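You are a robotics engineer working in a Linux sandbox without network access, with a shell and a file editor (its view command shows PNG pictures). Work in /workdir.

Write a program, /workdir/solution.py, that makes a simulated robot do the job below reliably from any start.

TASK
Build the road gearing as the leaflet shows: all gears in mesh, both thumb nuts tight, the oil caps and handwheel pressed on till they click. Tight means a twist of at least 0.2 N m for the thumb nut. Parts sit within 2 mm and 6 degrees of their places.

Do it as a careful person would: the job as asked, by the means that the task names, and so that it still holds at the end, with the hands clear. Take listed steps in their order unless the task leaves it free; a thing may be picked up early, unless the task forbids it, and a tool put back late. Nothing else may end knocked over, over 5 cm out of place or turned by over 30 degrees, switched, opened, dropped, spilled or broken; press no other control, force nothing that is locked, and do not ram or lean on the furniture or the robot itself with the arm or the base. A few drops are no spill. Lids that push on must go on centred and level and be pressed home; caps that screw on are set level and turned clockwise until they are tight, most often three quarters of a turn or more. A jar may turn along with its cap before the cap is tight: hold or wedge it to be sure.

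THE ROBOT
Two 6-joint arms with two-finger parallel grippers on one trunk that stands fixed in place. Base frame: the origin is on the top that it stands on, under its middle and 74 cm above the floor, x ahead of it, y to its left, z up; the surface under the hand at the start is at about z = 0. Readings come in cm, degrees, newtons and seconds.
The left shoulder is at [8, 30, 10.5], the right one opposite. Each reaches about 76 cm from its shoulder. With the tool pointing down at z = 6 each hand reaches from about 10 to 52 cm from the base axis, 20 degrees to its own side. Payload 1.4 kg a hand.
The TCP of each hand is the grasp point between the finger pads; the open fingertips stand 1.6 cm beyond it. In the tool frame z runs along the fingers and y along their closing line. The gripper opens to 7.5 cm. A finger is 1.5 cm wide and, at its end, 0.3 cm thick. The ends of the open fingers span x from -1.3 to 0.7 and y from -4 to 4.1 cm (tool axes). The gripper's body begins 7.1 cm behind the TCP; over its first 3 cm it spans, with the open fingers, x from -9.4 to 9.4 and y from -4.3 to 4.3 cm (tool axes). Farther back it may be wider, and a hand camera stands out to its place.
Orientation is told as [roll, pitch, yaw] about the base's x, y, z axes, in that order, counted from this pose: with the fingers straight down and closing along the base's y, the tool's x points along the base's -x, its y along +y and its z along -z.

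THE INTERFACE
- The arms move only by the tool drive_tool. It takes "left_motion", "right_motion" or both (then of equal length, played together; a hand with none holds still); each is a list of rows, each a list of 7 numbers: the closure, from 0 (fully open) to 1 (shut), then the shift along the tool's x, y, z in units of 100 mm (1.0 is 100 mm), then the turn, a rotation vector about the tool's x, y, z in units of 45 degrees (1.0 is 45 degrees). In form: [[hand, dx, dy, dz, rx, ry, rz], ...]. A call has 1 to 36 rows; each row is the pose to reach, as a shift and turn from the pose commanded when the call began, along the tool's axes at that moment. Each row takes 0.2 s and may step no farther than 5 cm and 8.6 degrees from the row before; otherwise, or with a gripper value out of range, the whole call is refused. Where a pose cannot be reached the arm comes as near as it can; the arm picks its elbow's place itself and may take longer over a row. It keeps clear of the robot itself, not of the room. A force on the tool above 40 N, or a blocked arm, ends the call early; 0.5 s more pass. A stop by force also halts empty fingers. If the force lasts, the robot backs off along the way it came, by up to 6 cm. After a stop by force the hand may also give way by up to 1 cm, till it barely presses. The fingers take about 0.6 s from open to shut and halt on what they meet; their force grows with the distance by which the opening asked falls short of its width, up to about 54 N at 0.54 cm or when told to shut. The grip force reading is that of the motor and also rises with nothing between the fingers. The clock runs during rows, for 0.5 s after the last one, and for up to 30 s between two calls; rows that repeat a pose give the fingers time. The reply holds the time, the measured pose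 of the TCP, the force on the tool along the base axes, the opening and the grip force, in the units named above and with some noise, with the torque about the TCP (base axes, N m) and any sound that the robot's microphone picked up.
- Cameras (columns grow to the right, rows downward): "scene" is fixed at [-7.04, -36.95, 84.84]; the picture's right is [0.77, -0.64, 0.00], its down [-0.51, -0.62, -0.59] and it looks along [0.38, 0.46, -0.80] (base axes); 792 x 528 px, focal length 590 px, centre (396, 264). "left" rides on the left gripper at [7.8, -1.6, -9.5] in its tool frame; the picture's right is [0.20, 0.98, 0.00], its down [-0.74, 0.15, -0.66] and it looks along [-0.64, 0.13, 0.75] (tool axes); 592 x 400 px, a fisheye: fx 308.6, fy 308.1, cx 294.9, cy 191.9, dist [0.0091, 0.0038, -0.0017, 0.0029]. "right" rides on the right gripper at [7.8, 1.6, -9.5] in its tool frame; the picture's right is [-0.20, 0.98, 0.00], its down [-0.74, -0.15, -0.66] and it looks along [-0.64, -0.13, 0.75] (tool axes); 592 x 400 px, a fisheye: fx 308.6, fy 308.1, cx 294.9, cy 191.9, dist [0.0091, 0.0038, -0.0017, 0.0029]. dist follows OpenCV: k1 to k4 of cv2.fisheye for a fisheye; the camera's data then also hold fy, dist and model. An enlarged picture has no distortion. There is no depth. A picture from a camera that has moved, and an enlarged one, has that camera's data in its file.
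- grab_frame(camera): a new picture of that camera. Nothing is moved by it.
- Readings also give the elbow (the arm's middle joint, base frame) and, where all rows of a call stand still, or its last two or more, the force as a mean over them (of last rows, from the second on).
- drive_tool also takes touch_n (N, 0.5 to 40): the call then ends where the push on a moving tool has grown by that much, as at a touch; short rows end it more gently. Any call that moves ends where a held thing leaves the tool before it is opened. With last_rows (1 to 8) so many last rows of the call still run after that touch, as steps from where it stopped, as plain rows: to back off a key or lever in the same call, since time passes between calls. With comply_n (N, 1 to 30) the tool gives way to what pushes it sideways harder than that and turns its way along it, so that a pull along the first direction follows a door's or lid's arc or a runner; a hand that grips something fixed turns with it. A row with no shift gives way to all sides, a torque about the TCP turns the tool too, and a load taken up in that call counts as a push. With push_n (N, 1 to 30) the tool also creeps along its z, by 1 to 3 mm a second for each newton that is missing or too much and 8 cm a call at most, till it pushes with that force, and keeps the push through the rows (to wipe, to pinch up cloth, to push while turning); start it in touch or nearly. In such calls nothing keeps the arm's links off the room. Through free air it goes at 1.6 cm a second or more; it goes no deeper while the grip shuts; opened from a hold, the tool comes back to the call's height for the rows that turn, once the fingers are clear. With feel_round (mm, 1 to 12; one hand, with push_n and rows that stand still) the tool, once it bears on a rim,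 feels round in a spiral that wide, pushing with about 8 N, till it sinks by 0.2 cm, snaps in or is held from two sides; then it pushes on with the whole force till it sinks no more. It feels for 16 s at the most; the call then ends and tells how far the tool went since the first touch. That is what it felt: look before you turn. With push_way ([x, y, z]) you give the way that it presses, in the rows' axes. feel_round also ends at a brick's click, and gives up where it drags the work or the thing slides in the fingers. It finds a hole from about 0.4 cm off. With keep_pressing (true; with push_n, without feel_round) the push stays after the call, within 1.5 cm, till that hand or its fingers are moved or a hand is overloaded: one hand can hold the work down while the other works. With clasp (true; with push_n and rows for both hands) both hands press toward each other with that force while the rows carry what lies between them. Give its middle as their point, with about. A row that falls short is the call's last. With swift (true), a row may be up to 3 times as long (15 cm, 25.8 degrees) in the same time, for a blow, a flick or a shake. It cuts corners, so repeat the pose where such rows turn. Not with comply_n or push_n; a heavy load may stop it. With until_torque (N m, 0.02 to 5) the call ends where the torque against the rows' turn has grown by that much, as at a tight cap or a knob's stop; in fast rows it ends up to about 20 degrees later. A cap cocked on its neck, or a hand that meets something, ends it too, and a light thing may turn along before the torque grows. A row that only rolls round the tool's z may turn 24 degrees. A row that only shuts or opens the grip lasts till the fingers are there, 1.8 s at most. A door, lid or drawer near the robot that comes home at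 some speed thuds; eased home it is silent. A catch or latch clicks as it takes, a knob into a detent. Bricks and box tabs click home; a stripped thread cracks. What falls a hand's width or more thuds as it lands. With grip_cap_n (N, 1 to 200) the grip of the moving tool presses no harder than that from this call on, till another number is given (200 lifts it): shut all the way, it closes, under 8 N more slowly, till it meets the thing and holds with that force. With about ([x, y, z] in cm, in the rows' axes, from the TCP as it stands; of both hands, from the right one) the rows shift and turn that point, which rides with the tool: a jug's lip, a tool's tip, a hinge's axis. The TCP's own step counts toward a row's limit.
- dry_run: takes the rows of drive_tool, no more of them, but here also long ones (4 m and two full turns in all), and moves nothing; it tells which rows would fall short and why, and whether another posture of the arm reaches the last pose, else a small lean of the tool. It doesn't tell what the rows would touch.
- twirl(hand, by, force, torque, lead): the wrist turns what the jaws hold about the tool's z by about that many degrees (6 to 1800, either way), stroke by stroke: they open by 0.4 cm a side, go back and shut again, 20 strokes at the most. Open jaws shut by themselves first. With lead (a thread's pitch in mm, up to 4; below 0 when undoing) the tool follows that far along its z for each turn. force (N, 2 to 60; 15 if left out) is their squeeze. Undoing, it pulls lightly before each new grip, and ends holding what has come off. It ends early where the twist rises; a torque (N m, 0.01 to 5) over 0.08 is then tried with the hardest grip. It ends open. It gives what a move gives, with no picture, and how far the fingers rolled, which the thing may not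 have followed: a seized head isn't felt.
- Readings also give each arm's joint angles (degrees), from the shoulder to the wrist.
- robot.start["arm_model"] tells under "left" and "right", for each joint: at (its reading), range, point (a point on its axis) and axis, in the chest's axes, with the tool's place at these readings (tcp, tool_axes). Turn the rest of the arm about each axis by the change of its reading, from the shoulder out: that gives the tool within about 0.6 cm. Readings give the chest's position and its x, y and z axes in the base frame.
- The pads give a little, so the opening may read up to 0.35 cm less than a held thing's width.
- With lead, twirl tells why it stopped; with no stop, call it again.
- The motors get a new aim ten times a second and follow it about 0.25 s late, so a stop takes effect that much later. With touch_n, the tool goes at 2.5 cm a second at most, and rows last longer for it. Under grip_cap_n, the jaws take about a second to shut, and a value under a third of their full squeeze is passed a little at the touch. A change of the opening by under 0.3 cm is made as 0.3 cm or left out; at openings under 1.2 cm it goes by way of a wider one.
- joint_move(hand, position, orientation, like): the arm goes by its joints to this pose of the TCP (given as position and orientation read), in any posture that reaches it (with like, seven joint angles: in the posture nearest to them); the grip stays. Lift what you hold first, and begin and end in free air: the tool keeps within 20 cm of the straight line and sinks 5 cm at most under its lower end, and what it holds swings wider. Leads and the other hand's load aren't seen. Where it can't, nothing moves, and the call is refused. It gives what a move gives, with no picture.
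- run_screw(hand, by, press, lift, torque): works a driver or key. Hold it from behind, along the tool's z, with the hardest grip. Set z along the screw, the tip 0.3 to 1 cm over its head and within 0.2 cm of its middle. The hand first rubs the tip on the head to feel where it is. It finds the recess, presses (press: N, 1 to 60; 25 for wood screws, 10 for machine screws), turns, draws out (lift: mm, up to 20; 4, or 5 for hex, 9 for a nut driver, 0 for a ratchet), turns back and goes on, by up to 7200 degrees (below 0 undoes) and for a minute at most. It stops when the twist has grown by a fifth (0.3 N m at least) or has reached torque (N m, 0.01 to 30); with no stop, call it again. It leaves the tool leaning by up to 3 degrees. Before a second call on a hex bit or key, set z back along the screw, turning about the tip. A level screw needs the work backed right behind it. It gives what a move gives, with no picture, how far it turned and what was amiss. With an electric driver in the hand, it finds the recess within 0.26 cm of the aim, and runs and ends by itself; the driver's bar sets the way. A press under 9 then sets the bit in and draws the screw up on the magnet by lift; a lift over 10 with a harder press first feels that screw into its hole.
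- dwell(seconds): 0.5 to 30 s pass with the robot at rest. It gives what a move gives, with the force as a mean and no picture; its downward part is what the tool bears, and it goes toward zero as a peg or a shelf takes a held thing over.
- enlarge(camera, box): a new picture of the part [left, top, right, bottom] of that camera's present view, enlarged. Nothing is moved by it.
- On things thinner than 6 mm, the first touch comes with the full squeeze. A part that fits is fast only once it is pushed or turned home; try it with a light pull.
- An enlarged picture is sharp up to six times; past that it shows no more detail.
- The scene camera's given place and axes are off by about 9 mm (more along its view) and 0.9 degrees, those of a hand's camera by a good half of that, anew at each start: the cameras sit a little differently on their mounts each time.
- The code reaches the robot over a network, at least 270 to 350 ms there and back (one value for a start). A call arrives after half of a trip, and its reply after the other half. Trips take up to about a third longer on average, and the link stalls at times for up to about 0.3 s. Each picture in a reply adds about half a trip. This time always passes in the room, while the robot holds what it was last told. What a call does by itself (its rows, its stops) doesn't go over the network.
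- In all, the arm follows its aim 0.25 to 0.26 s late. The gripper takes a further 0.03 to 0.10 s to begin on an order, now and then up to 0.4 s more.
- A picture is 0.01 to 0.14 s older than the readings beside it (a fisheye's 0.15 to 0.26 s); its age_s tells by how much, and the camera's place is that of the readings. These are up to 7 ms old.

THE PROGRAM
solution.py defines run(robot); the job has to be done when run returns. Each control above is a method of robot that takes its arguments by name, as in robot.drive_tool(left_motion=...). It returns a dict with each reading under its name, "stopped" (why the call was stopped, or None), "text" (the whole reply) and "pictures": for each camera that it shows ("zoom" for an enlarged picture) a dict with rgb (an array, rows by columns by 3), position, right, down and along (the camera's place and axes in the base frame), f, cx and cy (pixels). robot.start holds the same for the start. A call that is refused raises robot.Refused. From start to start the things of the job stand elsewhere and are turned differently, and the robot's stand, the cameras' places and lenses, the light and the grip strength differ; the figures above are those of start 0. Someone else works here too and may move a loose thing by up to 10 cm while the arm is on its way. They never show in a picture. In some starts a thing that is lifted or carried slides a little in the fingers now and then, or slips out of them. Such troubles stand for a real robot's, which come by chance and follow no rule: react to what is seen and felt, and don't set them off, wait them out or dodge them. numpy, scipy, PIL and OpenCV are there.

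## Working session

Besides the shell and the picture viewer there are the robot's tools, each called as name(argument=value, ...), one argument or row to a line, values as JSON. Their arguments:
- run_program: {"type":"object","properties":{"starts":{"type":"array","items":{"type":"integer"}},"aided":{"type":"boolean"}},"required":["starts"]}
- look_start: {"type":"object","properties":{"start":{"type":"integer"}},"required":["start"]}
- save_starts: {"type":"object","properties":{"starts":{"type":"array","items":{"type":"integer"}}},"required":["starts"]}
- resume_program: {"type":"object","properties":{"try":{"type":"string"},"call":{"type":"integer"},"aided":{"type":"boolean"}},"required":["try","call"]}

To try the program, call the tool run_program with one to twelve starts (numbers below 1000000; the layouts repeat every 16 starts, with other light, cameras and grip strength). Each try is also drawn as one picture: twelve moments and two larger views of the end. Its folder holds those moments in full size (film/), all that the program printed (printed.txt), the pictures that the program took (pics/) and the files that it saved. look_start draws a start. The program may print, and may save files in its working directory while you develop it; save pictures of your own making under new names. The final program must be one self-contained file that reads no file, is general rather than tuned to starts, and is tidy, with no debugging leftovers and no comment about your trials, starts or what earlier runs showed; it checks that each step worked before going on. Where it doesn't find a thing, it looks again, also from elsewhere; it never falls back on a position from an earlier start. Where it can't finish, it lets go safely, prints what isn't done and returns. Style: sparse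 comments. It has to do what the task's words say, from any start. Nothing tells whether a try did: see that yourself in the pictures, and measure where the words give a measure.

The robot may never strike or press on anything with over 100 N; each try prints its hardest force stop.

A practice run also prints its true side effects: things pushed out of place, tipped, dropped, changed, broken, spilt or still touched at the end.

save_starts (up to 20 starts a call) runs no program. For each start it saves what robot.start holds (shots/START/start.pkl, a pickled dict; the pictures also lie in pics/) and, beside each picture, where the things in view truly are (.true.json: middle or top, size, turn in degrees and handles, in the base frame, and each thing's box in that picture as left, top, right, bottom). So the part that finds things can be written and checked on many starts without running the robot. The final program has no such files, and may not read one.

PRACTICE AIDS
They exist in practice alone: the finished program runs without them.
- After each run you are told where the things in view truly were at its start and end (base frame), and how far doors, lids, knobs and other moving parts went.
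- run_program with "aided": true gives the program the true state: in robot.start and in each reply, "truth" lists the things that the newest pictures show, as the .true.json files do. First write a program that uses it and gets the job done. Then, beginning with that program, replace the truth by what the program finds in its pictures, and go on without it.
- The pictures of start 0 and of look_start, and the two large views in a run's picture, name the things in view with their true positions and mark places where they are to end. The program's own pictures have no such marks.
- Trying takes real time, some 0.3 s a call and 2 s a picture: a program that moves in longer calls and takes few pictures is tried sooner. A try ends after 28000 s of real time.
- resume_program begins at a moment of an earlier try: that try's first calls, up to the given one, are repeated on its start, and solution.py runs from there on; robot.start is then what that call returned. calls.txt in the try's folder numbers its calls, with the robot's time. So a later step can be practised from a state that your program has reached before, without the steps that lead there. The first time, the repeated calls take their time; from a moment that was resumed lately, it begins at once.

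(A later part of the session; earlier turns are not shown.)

```bash
cd /workdir && sed -n 330,700p src/60_hands.py
```

```text
    ends = [T, T @ pose(spin(EX, np.pi), kind.height * EZ)][:1 + kind.two_ended]
    if not lies(kind, T):
        return [max(ends, key=lambda S: S[2, 2])]
    across = [unit(np.cross(EZ, S[:3, 2])) for S in ends]
    return [pose(np.stack([np.cross(y, S[:3, 2]), y, S[:3, 2]], 1), S[:3, 3]) for S, y in zip(ends, across)]


def carried_over(kind, before, after, T):
    """A tool pose moved along with a part."""
    if kind is BRIDGE:
        return after @ inv(before) @ T
    a, b = before[:3, 2], after[:3, 2]
    return pose(aligning(a, b * np.sign(a @ b)), apply(after, kind.middle)) @ pose(p=-apply(before, kind.middle)) @ T


def way_to_hold(arm, kind, T, solid, least_lift, spare, wanted=True):
    grasps = grasps_of(kind)
    poses = T @ (np.eye(4)[None] if kind is BRIDGE else SPINS)[None] @ grasps.G[:, None]
    usable = (np.abs(poses[..., 2, 1]) < (0.55 if kind is BRIDGE else 0.16)) & (poses[..., 2, 2] < 0.1) & np.reshape(wanted, (-1, 1))
    P, costs = poses[usable], np.full(usable.shape, np.inf)
    lift = hover_lift(kind, T, P, least_lift)
    gaps = np.broadcast_to(np.minimum(grasps.width[:, None] + spare, FULL_GAP), usable.shape)[usable]
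    slant = np.minimum((np.arccos(-P[:, 2, 2].clip(-1, 1)) / (35 * DEG)) ** 2, 2.5)
    costs[usable] = reach_costs(arm, P, solid, gaps, (0.0, lift, lift / 2)) + slant + 4 * np.abs(P[:, 2, 1]) * (kind is not BRIDGE)
    return Way(arm, T, costs.min(1), poses[np.arange(len(poses)), costs.argmin(1)], spare)


def odd_grasps(kind, T, spare):
    """Tool poses strewn widely over a part at T. With each: how the shut fingers hold it, the width, the opening and a cost."""
    s, level = scatter(12000), abs(T[2, 2]) < 0.15
    grips = [max(kind.drums)[1] + 0.2] if upside_down(kind, T) and not kind.wheels else kind.grips
    point = apply(T, np.resize(grips, len(s))[:, None] * EZ)
    widths = np.resize([kind.width(z) for z in grips], len(s))
    yaw, askew, endwise = s[:, 0] * np.pi, 0 * widths, (s[:, 5] > 0.5) & level & (kind.height < FULL_GAP - 0.9)
    if lies(kind, T):
        askew = s[:, 6] * 32 * DEG * (kind is CAP) * ~endwise
        yaw = heading(T[:3, 2]) + np.pi * (s[:, 0] > 0) + askew + np.pi / 2 * endwise
        point[endwise], widths[endwise] = apply(T, kind.middle), kind.height
    roll, pitch = s[:, 1] * np.where(lies(kind, T) & ~endwise, 20, 7 if kind.extent < 2 else 3) * DEG, (50 * s[:, 2] - 8) * DEG
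    R = spin(EZ, yaw) @ spin(EX, roll) @ spin(EY, pitch) @ DOWN
    poses = pose(R, point) @ pose(p=-PAD - np.stack([0.3 * s[:, 3] * ~(endwise & (kind is CAP)), 0 * yaw, 0.2 + 0.2 * s[:, 4]], 1))
    holds = inv(poses) @ pose(spin(EZ, askew), point) @ pose(p=-point) @ T
    openings = np.minimum(np.round((widths + spare + 1.1 * np.abs(askew)) * 5) / 5, FULL_GAP)
    costs = (pitch / (35 * DEG)) ** 2 + 4 * np.abs(roll) + 2 * np.abs(askew) + endwise + np.abs(s[:, 3]) * 0.5 + 0.7 * s[:, 4]
    costs += 12 * np.abs(holds[:, 1, 2]) * ~endwise
    if upside_down(kind, T):
        costs += 25 * np.arccos(-holds[:, 2, 2].clip(-1, 1)) + 20 * np.abs(roll)
    for opening in np.unique(openings):
        some, hand = np.flatnonzero(openings == opening), balls(opening)
        costs[some[(kind.solid.at(T).distance(apply(poses[some], hand[:, :3]), 4.0) - hand[:, 3]).min(1) < 0.03]] = np.inf
    return (a[costs < np.inf] for a in (poses, holds, widths, openings, costs))


def next_postures(kind, T):
    """Sets of postures in which to lay down a part that is at T. A squat one is let go aslant, to fall the rest of a quarter turn."""
    if not lies(kind, T):
        return postures(kind)[:1]
    return postures(kind)[kind is CAP:2] + [tipped(kind, 20)] * (kind in (SHORT, TALL, NUT, WHEEL))


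def cheapest(plans):
    return min(filter(None, plans), key=lambda plan: plan.cost, default=None)


def best_plan(part, takes, puts):
    """The cheapest grasp that one of the takes shares with a put of the same arm, or None."""
    grasps, plans = grasps_of(part.kind), []
    for take, put in itertools.product(takes, puts):
        cost = take.cost + put.cost + grasps.cost
        k = cost.argmin()
        if take.arm is put.arm and cost[k] < np.inf:
            plans.append(Plan(take.arm, part, take.T, put.T, grasps.width[k], take.poses[k], put.poses[k], cost[k],
                              inv(grasps.G[k]), grasps.width[k] + take.spare + 0.1))
    return cheapest(plans)


class Hands(Lookout):
    """Takes parts, carries them and puts them down."""

    def takes(self, part, solid):
        for spare in (1.1, 0.6):
            ways = [way_to_hold(arm, part.kind, T, solid, self.way_out(part), spare)
                    for arm in self.arms for T in equivalents(part.kind, part.T)]
            ways = [way for way in ways if way.cost.min() < np.inf]
            if ways:
                break
        return ways

    def way_out(self, part):
        """How far a part must be lifted to come free."""
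        on_pin = part.kind not in (AXLE, PINION) and BED.distance(part.centre * [1, 1, 0] + 3 * EZ) < 0.3
        return max(3.0, 11.2 - part.T[2, 3]) if on_pin else 3.0

    def spare_places(self, part, sets):
        """Poses for a part on the bare table in these sets of postures, the roomy ones near the bed first."""
        kind, step = part.kind, 12
        known = self.furniture + self.things(part) + sum(map(stand_solid, self.arms), self.fence)
        P = self.cells[::step, ::step][swell(self.bare, -4 * min(kind.extent + 0.5, 4))[::step, ::step]]
        turns = yaws(45, 360) if kind is BRIDGE else np.concatenate([poses[::max(len(poses) // 9, 1)] for poses in sets])
        poses = (pose(p=P)[:, None] @ turns).reshape(-1, 4, 4)
        space = known.distance(apply(poses, kind.skin[::3]), 5.0).min(1)
        cost = norm(poses[:, :2, 3]) / 6 - space + 2 * scatter(len(poses))[:, part.moves % 7]
        poses = list(poses[space > 2.0][np.argsort(cost[space > 2.0])])
        if kind is BRIDGE and self.rest is not None and norm(part.centre - self.rest[:3, 3] - 1.6 * EZ) > 0.6:
            rests = self.rest @ yaws(180, 360) @ pose(p=1.2 * EZ)
            poses = [T for T in rests if self.things(part).distance(apply(T, kind.skin)).min() > 0.5] + poses
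        return poses

    def relay(self, part, takes, onward):
        """The best plan to put a part down elsewhere; onward tells what it costs to go on from there."""
        kind, solid, found = part.kind, self.solid(part), []
        for T in self.spare_places(part, next_postures(kind, part.T))[:500]:
            rest = onward(T if kind is BRIDGE else on_level(kind, T))
            if rest < np.inf:
                plan = best_plan(part, takes, [way_to_hold(w.arm, kind, T, solid, 3.0, 0.8, w.cost < np.inf) for w in takes])
                if plan:
                    plan.cost = 0.5 * plan.cost + rest + 3
                    found.append(plan)
            if len(found) == 6:
                break
        return cheapest(found)

    def resting_place(self, arm, part, hold, gap, onward=lambda T: 0):
        """A spare place for a part that is held so, and the tool's pose there."""
        kind, gap, solid, found = part.kind, min(gap + 0.8, FULL_GAP), self.solid(part), []
        hand, spins = balls(gap), np.eye(4)[None] if kind is BRIDGE else yaws(5, 360)

        def options():
            for goal in self.spare_places(part, postures(kind)[:2])[:1500]:
                poses = goal @ spins @ inv(hold)
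                poses = poses[(np.abs(poses[:, 2, 1]) < 0.4) & (poses[:, 2, 2] < 0.1)]
                poses = poses[(apply(poses, hand[:, :3])[..., 2] > hand[:, 3]).all(1)]
                if len(poses):
                    yield goal, poses
        for goal, poses in itertools.islice(options(), 150):
            cost = reach_costs(arm, poses, solid, np.full(len(poses), gap), (0.0, 3.5)) + 2 * poses[:, 2, 2]
            if cost.min() < np.inf:
                found.append((0.5 * cost.min() + min(onward(goal), 30) + 2 * (lies(kind, goal) != (kind is CAP)), goal, poses[cost.argmin()]))
            if sum(f[0] < 20 for f in found) == 6:
                break
        return min(found, key=lambda f: f[0])[1:] if found else self.righting_place(arm, part, hold, gap)

    def righting_place(self, arm, part, hold, gap):
        """Where to let a part that is held so touch the table as near to upright as can be, and the tool's pose there."""
        kind = part.kind
        A = grid(around(12), np.arange(-66, 67, 3) * DEG, [0, 1, 2, 3])
        poses = pose(spin(EZ, A[:, 0]) @ spin(EY, A[:, 1]) @ DOWN) @ pose(p=-apply(hold, kind.middle))
        poses = shifted(poses, (A[:, 2:] - apply(poses @ hold, kind.skin)[..., 2].min(1, keepdims=True)) * EZ)
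        tilt, options = np.arccos((poses @ hold)[:, 2, 2].clip(-1, 1)), []
        falls_back = np.maximum(tilt - (102 if kind.extent < 2 else 84) * DEG, 0)
        for place in self.spare_places(part, postures(kind)[:1])[:25]:
            there = shifted(poses, place[:3, 3] * [1, 1, 0])
            cost = 0.2 * reach_costs(arm, there, self.solid(part), np.full(len(A), gap), (0.0, 3.5)) + (tilt + 3 * falls_back) / (10 * DEG) + A[:, 2]
            options.append((cost.min(), there[cost.argmin()]))
        cost, T = min(options, key=lambda o: o[0], default=(np.inf, None))
        return (T @ hold, T) if cost < np.inf else (None, None)

    def rescue(self, part, give, onward=lambda T: 0, without=None):
        """A plan that takes a part from an awkward place by any grasp at all, give nearer to other things than usual."""
        kind, plans = part.kind, []
        T = equivalents(kind, part.T)[0]
        poses, holds, widths, openings, costs = odd_grasps(kind, T, 0.7 - give)
        lift, solid = hover_lift(kind, T, poses, self.way_out(part) - 1), self.solid(part, without).widened(-give)
        for arm in self.arms:
            cost = costs + 2 * reach_costs(arm, poses, solid, openings, (0.0, lift, lift / 2), give)
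            for k in (k for k in np.argsort(cost)[:3] if cost[k] < np.inf):
                goal, place = self.resting_place(arm, part, holds[k], widths[k], onward)
                if goal is not None:
                    plans.append(Plan(arm, part, T, goal, widths[k], poses[k], place, cost[k], holds[k], openings[k]))
                    break
        return cheapest(plans)

    def unblock(self, part, give):
        """A plan that moves away a loose neighbour which keeps the fingers from a part, or None."""
        def gap_to(other, T=None):
            return other.kind.solid.at(other.T if T is None else T).distance(part.centre, 12.0)
        for other in sorted((p for p in self.parts if p is not part and not p.seat and gap_to(p) < 7), key=gap_to):
            if self.takes(part, self.solid(part, other)) or part.kind is not BRIDGE and self.rescue(part, give, without=other):
                def onward(T):
                    return 0 if gap_to(other, T) > 8 else np.inf
                plan = self.relay(other, self.takes(other, self.solid(other)), onward)
                if plan:
                    return plan
        return None

    def plan(self, parts, seat):
        """The next move that brings one of the parts toward the seat, or None."""
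        kind, takes, puts = seat.kind, {}, {}
        wanted = np.abs(grasps_of(kind).pitch) <= 30 if kind is NUT else grasps_of(kind).pitch > -50
        for part in parts:
            solid = self.solid(part)
            takes[part] = self.takes(part, solid)
            puts[part] = [way_to_hold(arm, kind, seat.T, solid, seat.entry - seat.z + 1.5, 0.8, wanted) for arm in self.arms]

        def onward(part, T):
            plan = best_plan(part, [way_to_hold(w.arm, kind, T, self.solid(part), 3.0, 1.1, w.cost < np.inf) for w in puts[part]], puts[part])
            return plan.cost if plan else np.inf
        best = cheapest(best_plan(part, takes[part], puts[part]) for part in parts)
        if best:
            best.seat = seat if np.allclose(best.goal, seat.T) else None
            if best.cost < 8 or best.part.moves >= 2:
                return best
        for part in sorted(filter(takes.get, parts), key=lambda p: p.moves):
            best = cheapest((best, self.relay(part, takes[part], functools.partial(onward, part))))
            if best:
                return best
        for give, part in itertools.product((0.0, 0.15, 0.3), parts):
            best = kind is not BRIDGE and self.rescue(part, give, functools.partial(onward, part)) or self.unblock(part, give)
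            if best:
                log('RESCUE', give, best.part.kind.name, 'opening', best.opening, 'width', best.width)
                return best
        return None

    def fetch(self, plan):
        """Takes the part as planned. False if a closer look calls for a new plan."""
        arm, part, kind = plan.arm, plan.part, plan.part.kind
        lift = hover_lift(kind, part.T, plan.pick, self.way_out(part) - 1) * EZ
        while arm.slack(arm.inverse(shifted(plan.pick, lift + 0.5 * EZ))) > 3 * DEG and lift[2] < self.way_out(part):
            lift = lift + 0.5 * EZ
        arm.opening = min(plan.opening, FULL_GAP)
        self.go(arm, arm.inverse(shifted(plan.pick, lift)))
        known, tumbled = part.sure, part.tumbled
        self.recheck(arm, part)
        pick = carried_over(kind, plan.start, part.T, plan.pick)
        if part.kind is not kind or part.tumbled != tumbled or not known and norm(pick[:3, 3] - plan.pick[:3, 3]) > 0.7:
            return False
        arm.approach(shifted(pick, lift - 0.7 * EZ), PAD, 0.12, 2)
        for touch in (9, 13):
            stopped = arm.sink(pick, 1.0, touch_n=touch)
            if norm(arm.T[:3, 3] - pick[:3, 3]) < 0.18:
                break
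        log('  descent', arm.T[:3, 3] - pick[:3, 3], 'F', arm.get('contact_force'))
        if stopped == UNREACHED and norm(arm.T[:3, 3] - pick[:3, 3]) > 0.3:
            arm.shunned.append(arm.inverse(pick))
            raise Trouble(f'the {kind.name} is out of reach')
        if norm(arm.T[:3, 3] - pick[:3, 3]) < 0.5:
            arm.grip(0, 200 if kind is BRIDGE else 30)
        log('  gap', arm.gap, 'of', plan.width, 'force', arm.get('finger_force'), arm.get('contact_force'))
        if abs(arm.gap - plan.width + 0.1) > 0.38:
            arm.grip(plan.opening)
            arm.lift(lift[2])
            self.forget(part)
            raise Trouble(f'the fingers missed the {kind.name}')
        # The closing fingers centre the part between them.
        arm.load, arm.held_gap, arm.hold = part, arm.gap, inv(arm.T) @ pick @ plan.hold
        arm.hold[1, 3] -= (inv(arm.T) @ pick)[1, 3]
        if kind.wheels:
            arm.hold = arm.hold @ pose(spin(EZ, heading((inv(arm.T @ arm.hold) @ part.T)[:3, 0])))
        part.moves += 1
        self.homes.setdefault(kind, []).extend([part.T] * (not part.tumbled and not lies(kind, part.T)) + [plan.goal] * bool(plan.seat))
        arm.lift(lift[2])
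        return True

    def study_hold(self, arm):
        """Measures how the load sits in the fingers, in which it may have slid or swung. False if it can't be made out."""
        part, kind = arm.load, arm.load.kind
        view = self.close_view(arm, kind, arm.T @ arm.hold, 1.8)
        tool, blocked = view.T @ inv(arm.mount()), self.blocker(view, part)
        held, across = tool @ arm.hold, tool[:3, 1]

        def fit_from(T, swing=0.08):
            return locate(view, kind, T, [0.4, 0.1, 0.4, 0.02, swing, 0.02], [0.15, 0.06, 0.12, 0.012, 0.6 * swing, 0.012], blocked, tool[:3, :3])
        best, down = fit_from(held), unit(across[2] * across - EZ)
        slid = [shifted(held, d * down) for d in (0.7, 1.4, 2.1, -0.7)]
        swung = [turned(S, apply(tool, PAD), across, a * DEG) for S in (held, slid[0]) for a in (-13, 13, -27, 27, -42, 42)]
        for starts, swing, good in ((slid, 0.08, 0.56), (swung, 0.14, 0.46)):
            if best.score < good:
                fits = [fit_from(T, swing) for T in starts]
                fits = [fit for fit in fits if fit.score > best.score + 0.04 and kind.solid.at(fit.T).distance(apply(tool, TIP * EZ)) < 0.3]
                best = max([best, *fits], key=lambda fit: fit.score)
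        note('hold', view, kind, best)
        log('  hold', best.score, 'foot', (inv(tool) @ best.T)[:3, 3] - arm.hold[:3, 3], 'turn', rotvec((inv(tool) @ best.T @ inv(arm.hold))[:3, :3]) / DEG)
        if best.score > 0.3:
            arm.hold = inv(tool) @ best.T
        return best.score > 0.3

    def aimed(self, arm, T, like, mate=None):
        """The tool pose near like that holds the load at T; mate is the heading wanted for one of its teeth."""
        kind, held = arm.load.kind, like @ arm.hold
        if kind is BRIDGE:
            return T @ inv(arm.hold)
        R = aligning(held[:3, 2], T[:3, 2]) @ held[:3, :3]
        if mate is not None:
            R = spin(EZ, wrap(mate - heading(R[:, 0]), 2 * np.pi / kind.wheels[0][0])) @ R
        return pose(R, T[:3, 3]) @ inv(arm.hold)

    def line_up(self, arm, T, points):
        """Brings points of the tool to their places at T by sight, since the joints' play doesn't show in their readings."""
        for _ in range(4):
            arm.approach(T, points)
            self.sight(arm)
            off = apply(arm.T, points) - apply(T, points)
            log('  at', off)
            if norm(off[:, :2]).max() < (0.07 if slanted(T) else 0.1) or off[:, 2].max() > 0.45:
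                break
        return off[:, 2].max() < 0.45

    def lower(self, arm, T, within, touches=(7, 10, 12)):
        """Lowers the load till the tool is at T or it bears on something. Gives the height that is left."""
        for k, touch in enumerate(touches):
            arm.sink(shifted(T, -(0.25 + 0.3 * k) * EZ), 0.35, touch_n=touch, learn=0, rest=2)
            left = ((arm.T - T) @ arm.hold)[2, 3]
            log('  lower', ((arm.T - T) @ arm.hold)[:3, 3], 'F', arm.get('contact_force'), 'M', arm.get('moment'))
            if left < within:
                break
        return left

    def wiggle(self, arm, T, radius):
        """Rubs the load round in a spiral, turning it to and fro, while the tool aims at T."""
        a, foot = np.linspace(0, 1, 60), (T @ arm.hold)[:3, 3]
        size = radius * np.sin(np.pi * a) ** 0.5
        poses = turned(T, foot, EZ, size * np.sin(6 * np.pi * a) / max(arm.load.kind.extent, 3))
        arm.trace(np.concatenate([[arm.T], shifted(poses, size[:, None] * ring(4 * np.pi * a))]), pace=0.25, learn=0)

    def rise(self, arm):
        """Lifts the hand and its load straight up till they are clear."""
        poses = shifted(arm.T, np.arange(0, 10, 0.5)[:, None] * EZ)
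        Q = arm.inverse(poses @ inv(arm.fix))
        Q = Q[np.cumprod(arm.slack(Q) > DEG) > 0]
        best = np.minimum(room(arm, Q, self.solid(), arm.gap, True), 1.0).argmax() if len(Q) else 0
        if best:
            arm.lift(0.5 * best)

    def open_wide(self, arm):
        solid = self.solid()
        arm.grip(next((gap for gap in (FULL_GAP, 6.0, 4.5) if room(arm, arm.q[None], solid, gap)[0] > 0.3), arm.opening))

    def let_go(self, arm, T, lift=3.0):
        """Opens the fingers from the load, which is taken to stay at T, and lifts them clear."""
        part, arm.load = arm.load, None
        part.T = T
        arm.command = arm.command @ twist(0.6 * untwist(inv(arm.command) @ arm.reading()))
        arm.drive([arm.command] * 2)
        arm.grip(arm.gap + 1.0)
        arm.lift(hover_lift(part.kind, T, arm.T, lift))

    def set_down(self, arm, goal, like):
        part = arm.load
        self.go(arm, arm.inverse(shifted(like, hover_lift(part.kind, goal, like, 3.0) * EZ)))
        self.study_hold(arm)
        T = self.aimed(arm, goal, like)
        arm.approach(shifted(T, 0.9 * EZ), PAD, 0.2, 2)
        self.lower(arm, T, 0.05, (5, 7))
        part.sure, part.tumbled = False, may_topple(part.kind, goal)
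        self.let_go(arm, shifted(goal, ((arm.T - T) @ arm.hold)[:3, 3] * [1, 1, 0]))

    def put_away(self, arm):
        """Frees a hand of its load on some spare place."""
        goal, place = self.resting_place(arm, arm.load, arm.hold, arm.gap)
        if goal is None:
            raise Trouble(f'there is no place for the {arm.load.kind.name}')
        self.set_down(arm, goal, place)
```

```bash
cd /workdir && cat src/59_stray.py src/45_parts.py
```

```text
# ---------------------------------------------------------------- parts in any posture

def all_postures(kind, n=220):
    """Poses round the origin with the part's axis pointing every way."""
    k = np.arange(n // 2 + 1 if kind.two_ended else n + 1)
    return pose(spin(EZ, 2.4 * k) @ spin(EY, np.arccos(1 - 2 * k / n))) @ pose(p=-kind.middle)


@functools.cache
def resting_tilts(kind):
    """The tilts of its axis at which a part can rest on a level top."""
    r, low, high = np.array(kind.drums).T
    weight, tilts = r ** 2 * (high - low), np.arange(-1, 182) * DEG
    rim = np.concatenate([kind.outline, np.stack([r, low], 1), np.stack([r, high], 1)]) - [0, weight @ (low + high) / 2 / weight.sum()]
    height = (np.outer(np.abs(np.sin(tilts)), rim[:, 0]) - np.outer(np.cos(tilts), rim[:, 1])).max(1)
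    return np.array([tilts[k] for k in range(1, 182) if height[k] <= height[max(k - 8, 0):k + 9].min()])


def unrest(kind, T):
    """How far a part's tilt is beyond the nearest one at which it can rest."""
    off = np.arccos(T[..., 2, 2].clip(-1, 1))[..., None] - resting_tilts(kind)
    return np.take_along_axis(off, np.abs(off).argmin(-1)[..., None], -1)[..., 0]


def may_topple(kind, T):
    """Whether a part that is let go at T may end in another posture."""
    if kind is BRIDGE:
        return False
    return abs(unrest(kind, T)) > 3 * DEG or apply(T, kind.skin)[:, 2].min() > 0.2 or kind in (NUT, WHEEL) and lies(kind, T)


def come_to_rest(kind, T):
    """The pose tipped about the part's middle to the nearest tilt at which it can rest."""
    level = spin(EZ, heading(T[..., :3, 2]))
    R = level @ spin(EY, -unrest(kind, T)) @ np.swapaxes(level, -1, -2) @ T[..., :3, :3]
    return pose(R, apply(T, kind.middle)) @ pose(p=-kind.middle)


def on_level(kind, T, level=0.0):
    """The pose that a part settles to from T on a level top."""
    T = come_to_rest(kind, T)
    return shifted(T, (level - apply(T, kind.skin)[:, 2].min()) * EZ)


def overturned(kind, T):
    """The part's pose with its other end up and its widest stretch in the same place."""
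    _, low, high = max(kind.drums)
    return T @ pose(spin(EX, np.pi), (low + high) * EZ)


def distinct(kind, scored, apart, angle, n):
    """The best n of some (score, pose) pairs that differ in place or posture."""
    kept = []
    for score, T in sorted(scored, key=lambda s: -s[0]):
        if len(kept) < n and all(norm(apply(T - S, kind.middle)) > apart or angle_between(T[:3, 2], S[:3, 2]) > angle for _, S in kept):
            kept.append((score, T))
    return kept


class Clue:
    """What one view tells of where a part of some kind is."""

    def __init__(self, bench, view, kind, target, reach):
        self.view, self.kind, self.blocked = view, kind, bench.blocker(view)
        self.chart = chart = bench.chart(view, target, reach + kind.extent + 3, 0.1)
        colour = np.max([chart.shows[c] * (0.4 if c == 'bright' else 1) for c in kind.colours], 0)
        alike = sum((p.kind.solid.at(p.T) for p in bench.parts if set(p.kind.colours) & set(kind.colours)), bench.marks)
        colour = np.where(chart.stamp(alike, 0.2), 0.5 * colour, colour)
        self.colour = np.float32(np.where(view.shows(view.project(chart.P)), colour, 0.3))
        self.usual = {k: np.mean([len(outline_of(k, view)(T).X) for T in shifted(all_postures(kind, 8), target)]) + 1 for k in (kind, kind.blurred)}

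    def colour_at(self, X, blur=0.0):
        return self.view.sample(self.chart.behind(X), cv2.GaussianBlur(self.colour, (0, 0), blur / self.chart.step) if blur else self.colour)

    def merits(self, kind, poses, blur, blocked=None):
        """For each of some similar poses: the edges that it explains, and how much more of the part's colour lies inside it than round it."""
        T = poses[len(poses) // 2]
        c = outline_of(kind, self.view, blocked)(T)
        if len(c.X) < 8:
            return np.zeros(len(poses))
        some = np.argsort(scatter(len(c.X))[:, 0])[:60 if len(poses) > 1 else None]
        X, D = c.X[some], c.D[some]
        edges = edge_scores(self.view, poses, Contour(X, D), blur * self.view.scale(T[:3, 3]))
        ray = unit(X - apply(inv(T), self.view.T[:3, 3]))
        beside = X + np.array([-1, 1])[:, None, None] * max(1.5 * blur, 0.2) * unit(np.cross(D, ray))
        covered = (kind.solid.distance(beside[:, :, None] + np.linspace(-2, 2, 17)[:, None] * kind.radius * ray[:, None], 0.1) < 0.05).any(2)
        weight = np.where(covered, 1 / max(covered.sum(), 1), -1 / max((~covered).sum(), 1))
        return (edges - 0.15) * (len(c.X) / self.usual[kind]) ** 0.7 + 0.6 * self.colour_at(apply(poses, beside.reshape(-1, 3))) @ weight.ravel()


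class Hunt:
    """The search for a part, however it lies, in several views of a place. Homes are poses in which it sits in a hole or on a pin."""

    def __init__(self, bench, views, kind, target, reach, homes=()):
        self.kind, self.target, self.reach, self.ground = kind, target, reach, bench.ground()
        self.homes = [T for T in homes if np.abs(T[:2, 3] - target[:2]).max() < reach
                      and all(p.kind is not kind or norm(p.centre - apply(T, kind.middle)) > 1 for p in bench.parts)]
        self.others = [p.centre for p in bench.parts if p.kind is kind or max(p.kind.extent, kind.extent) < 2]
        self.clues = [Clue(bench, view, kind, target, reach) for view in views]

    def oddness(self, poses):
        """How unlikely poses are, as the part would sink into the ground, float over it or topple."""
        X = apply(poses, self.kind.skin[1:])
        gaps = self.ground.distance(X, 2.0)
        propped = ((gaps < 0.45) & (X[..., 2] - X[..., 2].min(-1, keepdims=True) > gaps + 0.5)).any(-1)
        toppling = np.where(propped, 0.3, 1) * np.minimum(np.abs(unrest(self.kind, poses)) / (20 * DEG), 1)
        rare = np.abs(poses[..., 2, 2]) > 0.5 if self.kind is CAP else (poses[..., 2, 2] < -0.5) & bool(self.kind.wheels)
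        centres = apply(poses, self.kind.middle)
        taken = np.any([self.ground.distance(centres) < -0.3] + [norm(centres - P) < 0.95 for P in self.others], 0)
        odd = np.maximum(np.abs(gaps.min(-1) - 0.1) - 0.45, 0) + 0.15 * toppling + 0.08 * rare + taken
        return np.min([odd] + [np.maximum(norm(apply(poses - T, self.kind.skin)).mean(-1) - 0.5, 0) for T in self.homes], 0)

    def rough_poses(self):
        """Poses within reach of the target in which the part rests on the ground and matches all clues."""
        kind, target, step = self.kind, self.target, float(np.clip(self.kind.extent / 8, 0.22, 0.36))
        across, up = np.arange(-self.reach - kind.extent - 1, self.reach + kind.extent + 1, step), np.arange(-5, 18, step)
        P = grid(target[0] + across, target[1] + across, up)
        gap, strides = self.ground.distance(P, kind.extent + 1), [len(across) * len(up), len(up), 1]
        centres = np.flatnonzero((gap < kind.extent + 0.4) & (P[:, 2] > 0.2) & (P[:, 2] < 13) & (np.abs(P - target)[:, :2].max(1) < self.reach))
        colour = sum(clue.colour_at(P[centres], 0.5 * kind.radius) for clue in self.clues)
        centres, found = centres[np.argsort(9 * (gap[centres] < -0.7) - colour)[:4000]], []
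        for T in all_postures(kind):
            least = gap[centres[:, None] + np.round(apply(T, kind.skin[1:]) / step).astype(int) @ strides].min(1)
            poses = shifted(T, P[centres[(least > -0.5) & (least < 0.6)][:400]])
            if len(poses) > 1:
                merits = np.mean([clue.merits(kind.blurred, poses, 0.8 * step) for clue in self.clues], 0) - 0.2 * abs(unrest(kind, T))
                found += [(merits[k], poses[k]) for k in np.argsort(-merits)[:2]]
        return [T for _, T in distinct(kind, found, 0.8, 25 * DEG, 24)]

    def polished(self, T, at_rest=False):
        """The pose near T that matches all clues best, with its merit."""
        kind = self.kind
        for size in (0.45, 0.3, 0.2, 0.13):
            d = scatter(201)[:, :6] * size * np.array([1, 1, 1, 1 / kind.extent, 1 / kind.extent, 0])
            poses = T @ pose(p=kind.middle) @ twist(d) @ pose(p=-kind.middle)
            poses = come_to_rest(kind, poses) if at_rest else poses
            blur = max(0.5 * size, 0.2 * bool(kind.wheels))
            merits = np.mean([clue.merits(kind.blurred, poses, blur, clue.blocked) for clue in self.clues], 0) - self.oddness(poses)
            T = poses[merits.argmax()]
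        return merits.max(), T

    def fitted(self, merit, T):
        """Fits the part to all views in turn, as each may be a little off in where it was taken from."""
        doubt, merits = np.array([0.3, 0.3, 0.3, 0.15, 0.15, 0.15]), []
        for clue in self.clues * 2:
            T = locate(clue.view, self.kind, T, [0.45, 0.45, 0.2, 0, 0, 0], doubt, clue.blocked, effort=600).T
            doubt = np.maximum(0.7 * doubt, [0.15, 0.15, 0.1, 0.05, 0.05, 0.05])
            merits.append(clue.merits(self.kind, T[None], 0.04, clue.blocked)[0])
        return np.mean(merits[len(self.clues):]) - self.oddness(T) + 0.5 * merit, T

    def findings(self, hints=()):
        """Poses with their merits, the best first; hints are poses to try besides."""
        kind, rough = self.kind, self.rough_poses()
        found = distinct(kind, map(self.polished, rough + self.homes), 0.5, 20 * DEG, 6)
        found += [self.polished(T, True) for T in [T for T in rough if abs(T[2, 2]) < 0.25 and abs(unrest(kind, T)) < 15 * DEG][:3]]
        found += [self.polished(overturned(kind, T)) for _, T in found[:2] if not kind.two_ended]
        found += [(self.polished(T)[0], T) for T in hints]
        return sorted(itertools.starmap(self.fitted, found), key=lambda f: -f[0])

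    def settled(self, T):
        """The pose made exact where the part is at home or rests on a level top. With it, whether it is."""
        kind = self.kind
        for home in self.homes:
            if np.abs(T[2, 2] * home[2, 2]) > 0.98 and norm(apply(T - home, kind.middle)) < 0.6:
                return home, True
        for level in (0.0, 2.0, PLATE[2]):
            R = on_level(kind, T, level)
            borne = self.ground.distance(apply(R, kind.skin), 1.0).min() < 0.15
            if borne and norm(apply(R - T, kind.skin)).mean() < 0.3 + 0.25 * (level == 0) and abs(unrest(kind, T)) < 12 * DEG:
                return R, True
        return shifted(T, max(-apply(T, kind.skin)[:, 2].min(), 0) * EZ), False
# ---------------------------------------------------------------- shapes of the parts

MODULE = 0.25
TOOTH = np.array([[-0.31, 0.215], [0.0, 0.185], [0.13, 0.14], [0.25, 0.075]])


def turned_edges(outline, eye, step, plain=()):
    """Creases and outlines, as seen from eye, of a section (radius, height) turned about z."""
    a, b = outline, np.roll(outline, -1, 0)
    normal = unit((b - a)[:, ::-1] * [1, -1])
    far, side, X, D = max(norm(eye[:2]), 1e-6), heading(eye), [np.zeros((0, 3))], [np.zeros((0, 3))]
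    for k, (r, z) in enumerate(outline):
        if r > 0 and r not in plain:
            t = around(int(np.clip(2 * np.pi * r / step, 10, 44)))
            both = normal[[k - 1, k]]
            facing = both[:, :1] * (far * np.cos(t - side) - r) + both[:, 1:] * (eye[2] - z) > 0
            sharp, convex = both[0] @ both[1] < 0.8, both[0, 0] * both[1, 1] > both[0, 1] * both[1, 0]
            t = t[facing.all(0) & sharp | (facing[0] != facing[1]) & convex]
            X.append(r * ring(t) + z * EZ)
            D.append(ring(t + np.pi / 2))
        length = norm(b[k] - a[k])
        if normal[k, 0] > 0.2 and length > 0.2 and r not in plain:
            c = (r - normal[k, 1] / normal[k, 0] * (eye[2] - z)) / far
            n = int(length / step) + 1
            along = a[k] + (np.arange(n)[:, None] + 0.5) / n * (b[k] - a[k])
            for t in side + np.arccos(c) * np.array([-1, 1]) if abs(c) < 1 else ():
                X.append(along[:, :1] * ring(t) + along[:, 1:] * EZ)
                D.append(np.tile(unit((b[k, 0] - r) * ring(t) + (b[k, 1] - z) * EZ), (n, 1)))
    return np.concatenate(X), np.concatenate(D)


def tooth_edges(teeth, z):
    pitch, rise = teeth * MODULE / 2, np.array([-0.14, 0.02, 0.16])
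    width = [np.interp(rise + d, *TOOTH.T) for d in (0, 0.01)]
    flank = np.stack([pitch + rise, width[0], z + 0 * rise], 1)
    along = unit(np.stack([0.01 + 0 * rise, width[1] - width[0], 0 * rise], 1))
    X = np.concatenate([flank, flank * [1, -1, 1], [[pitch + MODULE, 0, z]]])
    D = np.concatenate([along, along * [1, -1, 1], [EY]])
    turns = pose(spin(EZ, around(teeth)))
    return apply(turns, X).reshape(-1, 3), apply(turns, D).reshape(-1, 3)


def circle_edges(centre, r, n):
    return centre + r * ring(around(n)), ring(around(n) + np.pi / 2)


class Turned:
    """A part that is round about its z axis, with its foot at z = 0. Wheels are (teeth, low, high)."""
    likely = 0.38

    def __init__(self, name, colours, outline, grips, wheels=(), two_ended=False):
        self.name, self.colours, self.outline, self.grips = name, colours.split(), np.array(outline, float), grips
        self.wheels, self.two_ended = wheels, two_ended
        self.height = self.outline[:, 1].max()
        self.middle = self.height / 2 * EZ
        drums = [(max(a[0], b[0]), a[1], b[1]) for a, b in zip(outline, outline[1:]) if b[1] > a[1] + 0.2]
        drums += [((n + 2) * MODULE / 2, low, high) for n, low, high in wheels]
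        self.drums = [(r, low if low > 0.2 else 0, high if high < self.height - 0.2 else self.height) for r, low, high in drums]
        self.solid = self.matt = Solid(drum(*d) for d in self.drums)
        self.radius = max(d[0] for d in self.drums)
        self.extent = np.hypot(self.radius, self.height / 2)
        self.skin = np.concatenate([np.zeros((1, 3))] + [r * ring(around(int(8 + 4 * r))) + z * EZ for r, low, high in self.drums
                                                         for z in np.linspace(low, high, int((high - low) / 1.2) + 2)])
        section = np.zeros((450, 220), np.uint8)
        whole = self.outline * 50 + [10, 10]
        cv2.fillPoly(section, [np.where(whole[:, :1] > 10, whole, whole * [0, 1]).round().astype(np.int32)], 1)
        self.section = cv2.erode(section, np.ones((5, 5), np.uint8)) > 0
        self.roots = [round(n * MODULE / 2 - 0.3, 2) for n, _, _ in wheels]
        self.blurred = Turned(name, colours, [(r + 0.3 * (r in self.roots), z) for r, z in outline], grips) if wheels else self

    def width(self, z):
        return 2 * max(r for r, low, high in self.drums if low <= z <= high)

    def contains(self, X):
        r, z = norm(X[..., :2]), X[..., 2]
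        inside = self.section[np.clip(z * 50 + 10.5, 0, 449).astype(int), np.clip(r * 50 + 10.5, 0, 219).astype(int)]
        for k, (n, low, high) in enumerate(self.wheels):
            rise = r - n * MODULE / 2
            half = np.interp(rise, *TOOTH.T, right=0) - 0.03 if k == 0 else 9.0 * (rise < MODULE)
            inside |= (z > low + 0.03) & (z < high - 0.03) & (rise > -0.4) & (r * np.abs(wrap(heading(X), 2 * np.pi / n)) < half)
        return inside

    def edges(self, eye, step):
        parts = [turned_edges(self.outline, eye, step, self.roots)]
        for n, low, high in self.wheels[:1]:
            near, back = (high - 0.03, low + 0.06) if eye[2] > low else (low + 0.03, high - 0.06)
            X, D = tooth_edges(n, back)
            parts += [tooth_edges(n, near), (X[::2], D[::2])]
        return map(np.concatenate, zip(*parts))


class Bridge:
    """The bearing bridge, with the world's x and y as it is mounted."""
    name, colours, wheels, two_ended = 'bearing bridge', ['green'], (), False
    height, extent, radius, likely = 1.48, 14.0, 1.2, 0.33
    middle, half = np.array([0, -0.115, 0.4]), np.array([1.2, 13.815, 0.4])
    boss = np.array([[1.2, 0.8], [1.05, 0.8], [1.05, 1.48], [0.7, 1.48], [0.62, 1.4], [0.62, 0.8]])
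    holes = [(STUD_Y[0], 0.44), (BUSH_Y[0], 0.62), (STUD_Y[1], 0.44)]
    solid = matt = Solid([slab(middle, half, 0.8)] + [drum(1.05, 0.8, 1.48, 0, y) for y in BUSH_Y[1:]])
    skin = np.concatenate([grid([-1.2, 1.2], np.linspace(-13.8, 13.6, 44), [0, 0.8]), grid([-0.8, 0.8], BUSH_Y[1:], [1.48])])

    def contains(self, X):
        off = np.hypot(X[..., 0], np.abs(X[..., 1:2] - BUSH_Y).min(-1))
        return (self.solid.distance(X, 0.1) < -0.04) & (off > 0.66)

    def edges(self, eye, step):
        t, y = around(24) + np.pi / 24, np.linspace(-12.9, 12.7, int(np.clip(12 / step, 24, 70)))
        rim = np.concatenate([np.sign(ring(t)) * (self.half - 0.8) + 0.8 * ring(t) + self.middle[1] * EY, grid([-1.2, 1.2], y, [0])])
        along = np.concatenate([ring(t + np.pi / 2), np.tile(EY, (2 * len(y), 1))])
        parts = [(rim + z * EZ, along) for z in (0, 0.8)]
        parts += [circle_edges([0, y, 0.8 * (eye[2] > 0.4)], r, 16) for y, r in self.holes]
        for y in BUSH_Y[1:]:
            X, D = turned_edges(self.boss, eye - y * EY, step, [1.2])
            parts.append((X + y * EY, D))
        return map(np.concatenate, zip(*parts))


class Block:
    """The wooden block in which the axles and pillars come."""
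    wheels, middle, half = (), np.array([0, 0, 1.0]), np.array([12.5, 6.0, 1.0])
    holes = np.concatenate([grid([-10.5], [-4.2, 0, 4.2], [2]), [[8, 3.5, 2]]])
    axles, pillars = grid([1.5], [-4.2, 0, 4.2], [0.4]), grid([-4.5], [-3.5, 3.5], [2])
    solid = Solid([slab(middle, half), drum(0.5, 2, 2.8, 9.5, -3.5)])
    marks = Solid([drum(0.7, 1.9, 2, x, y) for x, y, _ in holes] + solid.slabs[1:])

    def contains(self, X):
        return self.solid.distance(X, 0.1) < -0.04

    def edges(self, eye, step):
        long, short = grid(np.linspace(-12, 12, 40), [-6, 6], [2]), grid([-12.5, 12.5], np.linspace(-5.6, 5.6, 20), [2])
        parts = [(long, np.tile(EX, (80, 1))), (short, np.tile(EY, (40, 1)))] + [circle_edges(c, 0.7, 18) for c in self.holes]
        return map(np.concatenate, zip(*parts))


def bored(outside, bore):
    top = outside[-1][1]
    return [(bore + 0.08, 0), *outside, (bore + 0.08, top), (bore, top - 0.08), (bore, 0.08)]


def tube(radius, height, bore):
    return bored([(radius - 0.05, 0), (radius, 0.05), (radius, height - 0.05), (radius - 0.05, height)], bore)


AXLE = Turned('stub axle', 'grey', [(0, 0), (0.44, 0), (0.6, 0.16), (0.6, 6.34), (0.44, 6.5), (0, 6.5)], [5.2, 4.2, 3.25], two_ended=True)
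PINION = Turned('pinion shaft', 'yellow grey bright', [(0, 0), (0.44, 0), (0.6, 0.16), (0.6, 1.55), (1.2, 1.55), (1.2, 2.45), (0.9, 2.45), (0.9, 5.5),
                                 (0.6, 5.5), (0.6, 7.98), (0.43, 8.15), (0, 8.15)], [6.7, 4.4], [(12, 1.55, 2.45)])
SHORT = Turned('short spacer', 'yellow bright', tube(1, 1, 0.62), [0.85], two_ended=True)
TALL = Turned('tall spacer', 'yellow bright', tube(1, 2, 0.62), [1.2], two_ended=True)
DOUBLE = Turned('double gear', 'grey', bored([(3.2, 0), (3.2, 0.9), (1.2, 0.9), (1.2, 2), (1, 2), (1, 3.1), (0.95, 3.15)], 0.62), [2.88],
                [(28, 0, 0.9), (12, 0.9, 2)])
FINAL = Turned('final drive gear', 'grey', bored([(3.2, 0), (3.2, 0.9), (1.1, 0.9), (1.1, 2.1), (1.05, 2.15)], 0.62), [1.8], [(28, 0, 0.9)])
PILLAR = Turned('pillar', 'grey', tube(0.8, 5.2, 0.44), [4.0, 2.6], two_ended=True)
NUT = Turned('thumb nut', 'yellow bright', bored([(0.72, 0), (0.72, 0.55), (1.36, 0.55), (1.36, 1.44)], 0.44), [1.2])
CAP = Turned('oil cap', 'yellow bright', [(0, 0), (0.5, 0), (0.6, 0.1), (0.6, 0.6), (0.75, 0.6), (0.85, 0.69), (0.85, 1.71), (0.76, 1.8),
                                          (0.69, 1.8), (0.56, 1.96), (0.38, 2.09), (0.2, 2.16), (0, 2.19)], [1.25])
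WHEEL = Turned('handwheel', 'red', [(0.62, 0.08), (0.7, 0), (0.94, 0), (1, 0.06), (1, 1.2), (1.89, 1.2), (1.96, 1), (2.33, 1), (2.4, 1.07), (2.4, 1.77),
                                    (2.33, 1.84), (1.96, 1.84), (1.89, 1.63), (1, 1.63), (0.9, 1.84), (0, 1.84), (0, 1.5), (0.62, 1.5)], [1.5])
BRIDGE, BLOCK = Bridge(), Block()
PINION.matt = Solid([drum(1.5, 1.55, 2.45), drum(0.9, 2.45, 5.5), drum(0.45, 8.05, 8.15)])
KIT = {PINION: 1, AXLE: 3, SHORT: 1, TALL: 1, DOUBLE: 2, FINAL: 1, PILLAR: 2, BRIDGE: 1, NUT: 2, WHEEL: 1, CAP: 3}
RIVAL = {SHORT: TALL, TALL: SHORT, DOUBLE: FINAL, FINAL: DOUBLE}


# ---------------------------------------------------------------- finding a part's pose

RAY_STEPS = np.concatenate([[0.06, 0.12], np.arange(0.2, 3, 0.14), np.arange(3, 11, 0.3)])


def outline_of(kind, view, blocked=None):
    """The function that gives a part's visible contour at a pose; blocked tells which world points hide it."""
    def contour(T):
        eye = apply(inv(T), view.T[:3, 3])
        X, D = kind.edges(eye, 9 / np.clip(view.scale(apply(T, kind.middle)), 30, 70))
        keep = view.inside(view.project(apply(T, X)), -0.25 * view.h) & (np.abs((unit(eye - X) * D).sum(1)) < 0.97)
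        X, D = X[keep], D[keep]
        rays = X[:, None] + RAY_STEPS[:, None] * unit(eye - X)[:, None]
        keep = ~kind.contains(rays[:, :34]).any(1)
        if blocked and keep.any():
            keep[keep] = ~blocked(apply(T, rays[keep])).any(1)
        return Contour(X[keep], D[keep])
    return contour


def agreement(view, T, c):
    return float(edge_scores(view, T[None], c, 1.3)[0]) if len(c.X) > 5 else 0.0


def tooth_phase(view, T, kind, wheel, blocked):
    """The turn about the part's axis at which a tooth of that wheel points along its x, and how plainly it shows."""
    n, _, high = wheel
    eye, turns = apply(inv(T), view.T[:3, 3]), np.linspace(-1, 1, 25)[:-1] * np.pi / n
    X, D = tooth_edges(n, high if eye[2] > high else wheel[1])
    rays = X[:, None] + RAY_STEPS[:, None] * unit(eye - X)[:, None]
    keep = ~kind.contains(rays[:, 2:34]).any(1) & ~blocked(apply(T, rays)).any(1)
    if keep.sum() < 10:
        return 0.0, 0.0
    sigma = 0.04 * view.scale(T[:3, 3])
    scores = edge_scores(view, T @ pose(spin(EZ, turns)), Contour(X[keep], D[keep]), sigma)
    return turns[scores.argmax()], scores.max() - np.median(scores)


def locate(view, kind, T, span, doubt, blocked, axes=np.eye(3), effort=700):
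    """Fits a part near pose T. Span is how far to search and doubt the prior's spread, as twists about its middle."""
    frame, cov = pose(axes, apply(T, kind.middle)), np.diag(np.square(doubt))
    size, contour = view.scale(frame[:3, 3]), outline_of(kind, view, blocked)
    c = contour(T)
    if len(c.X) < 8:
        return Fit(T, cov, 0.0, 0)
    some = np.argsort(scatter(len(c.X))[:, 0])[:130]
    roll = np.pi / kind.wheels[0][0] if kind.wheels else 0.0
    found = search(view, T, frame, Contour(c.X[some], c.D[some]), span, effort * (3 if roll else 1), roll)
    if roll:
        T = pose(aligning(found[:3, 2], T[:3, 2]) @ found[:3, :3], T[:3, 3])
        cov = cov + np.pad(np.outer(axes.T @ T[:3, 2], axes.T @ T[:3, 2]), (3, 0))
    reaches = np.maximum(np.array([0.11, 0.07, 0.04]) * size, [3, 2, 1.5])

    def fit_from(start, reaches):
        fit = refine(view, start, frame, cov, contour, reaches, T)
        fit.score = agreement(view, fit.T, contour(fit.T))
        return fit
    fits = [fit_from(found, reaches)]
    # Close by, chamfers show as twin edges, of which the fit may have taken the wrong ones.
    if size > 45 and fits[0].support < 0.75 and not roll:
        fits += [fit_from(T, reaches)] + [fit_from(shifted(fits[0].T, view.T[:3, :3] @ d), reaches[[1, 2, 2]]) for d in 0.1 * ring(around(6))]
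    return max(fits, key=lambda fit: fit.score + fit.support)
```

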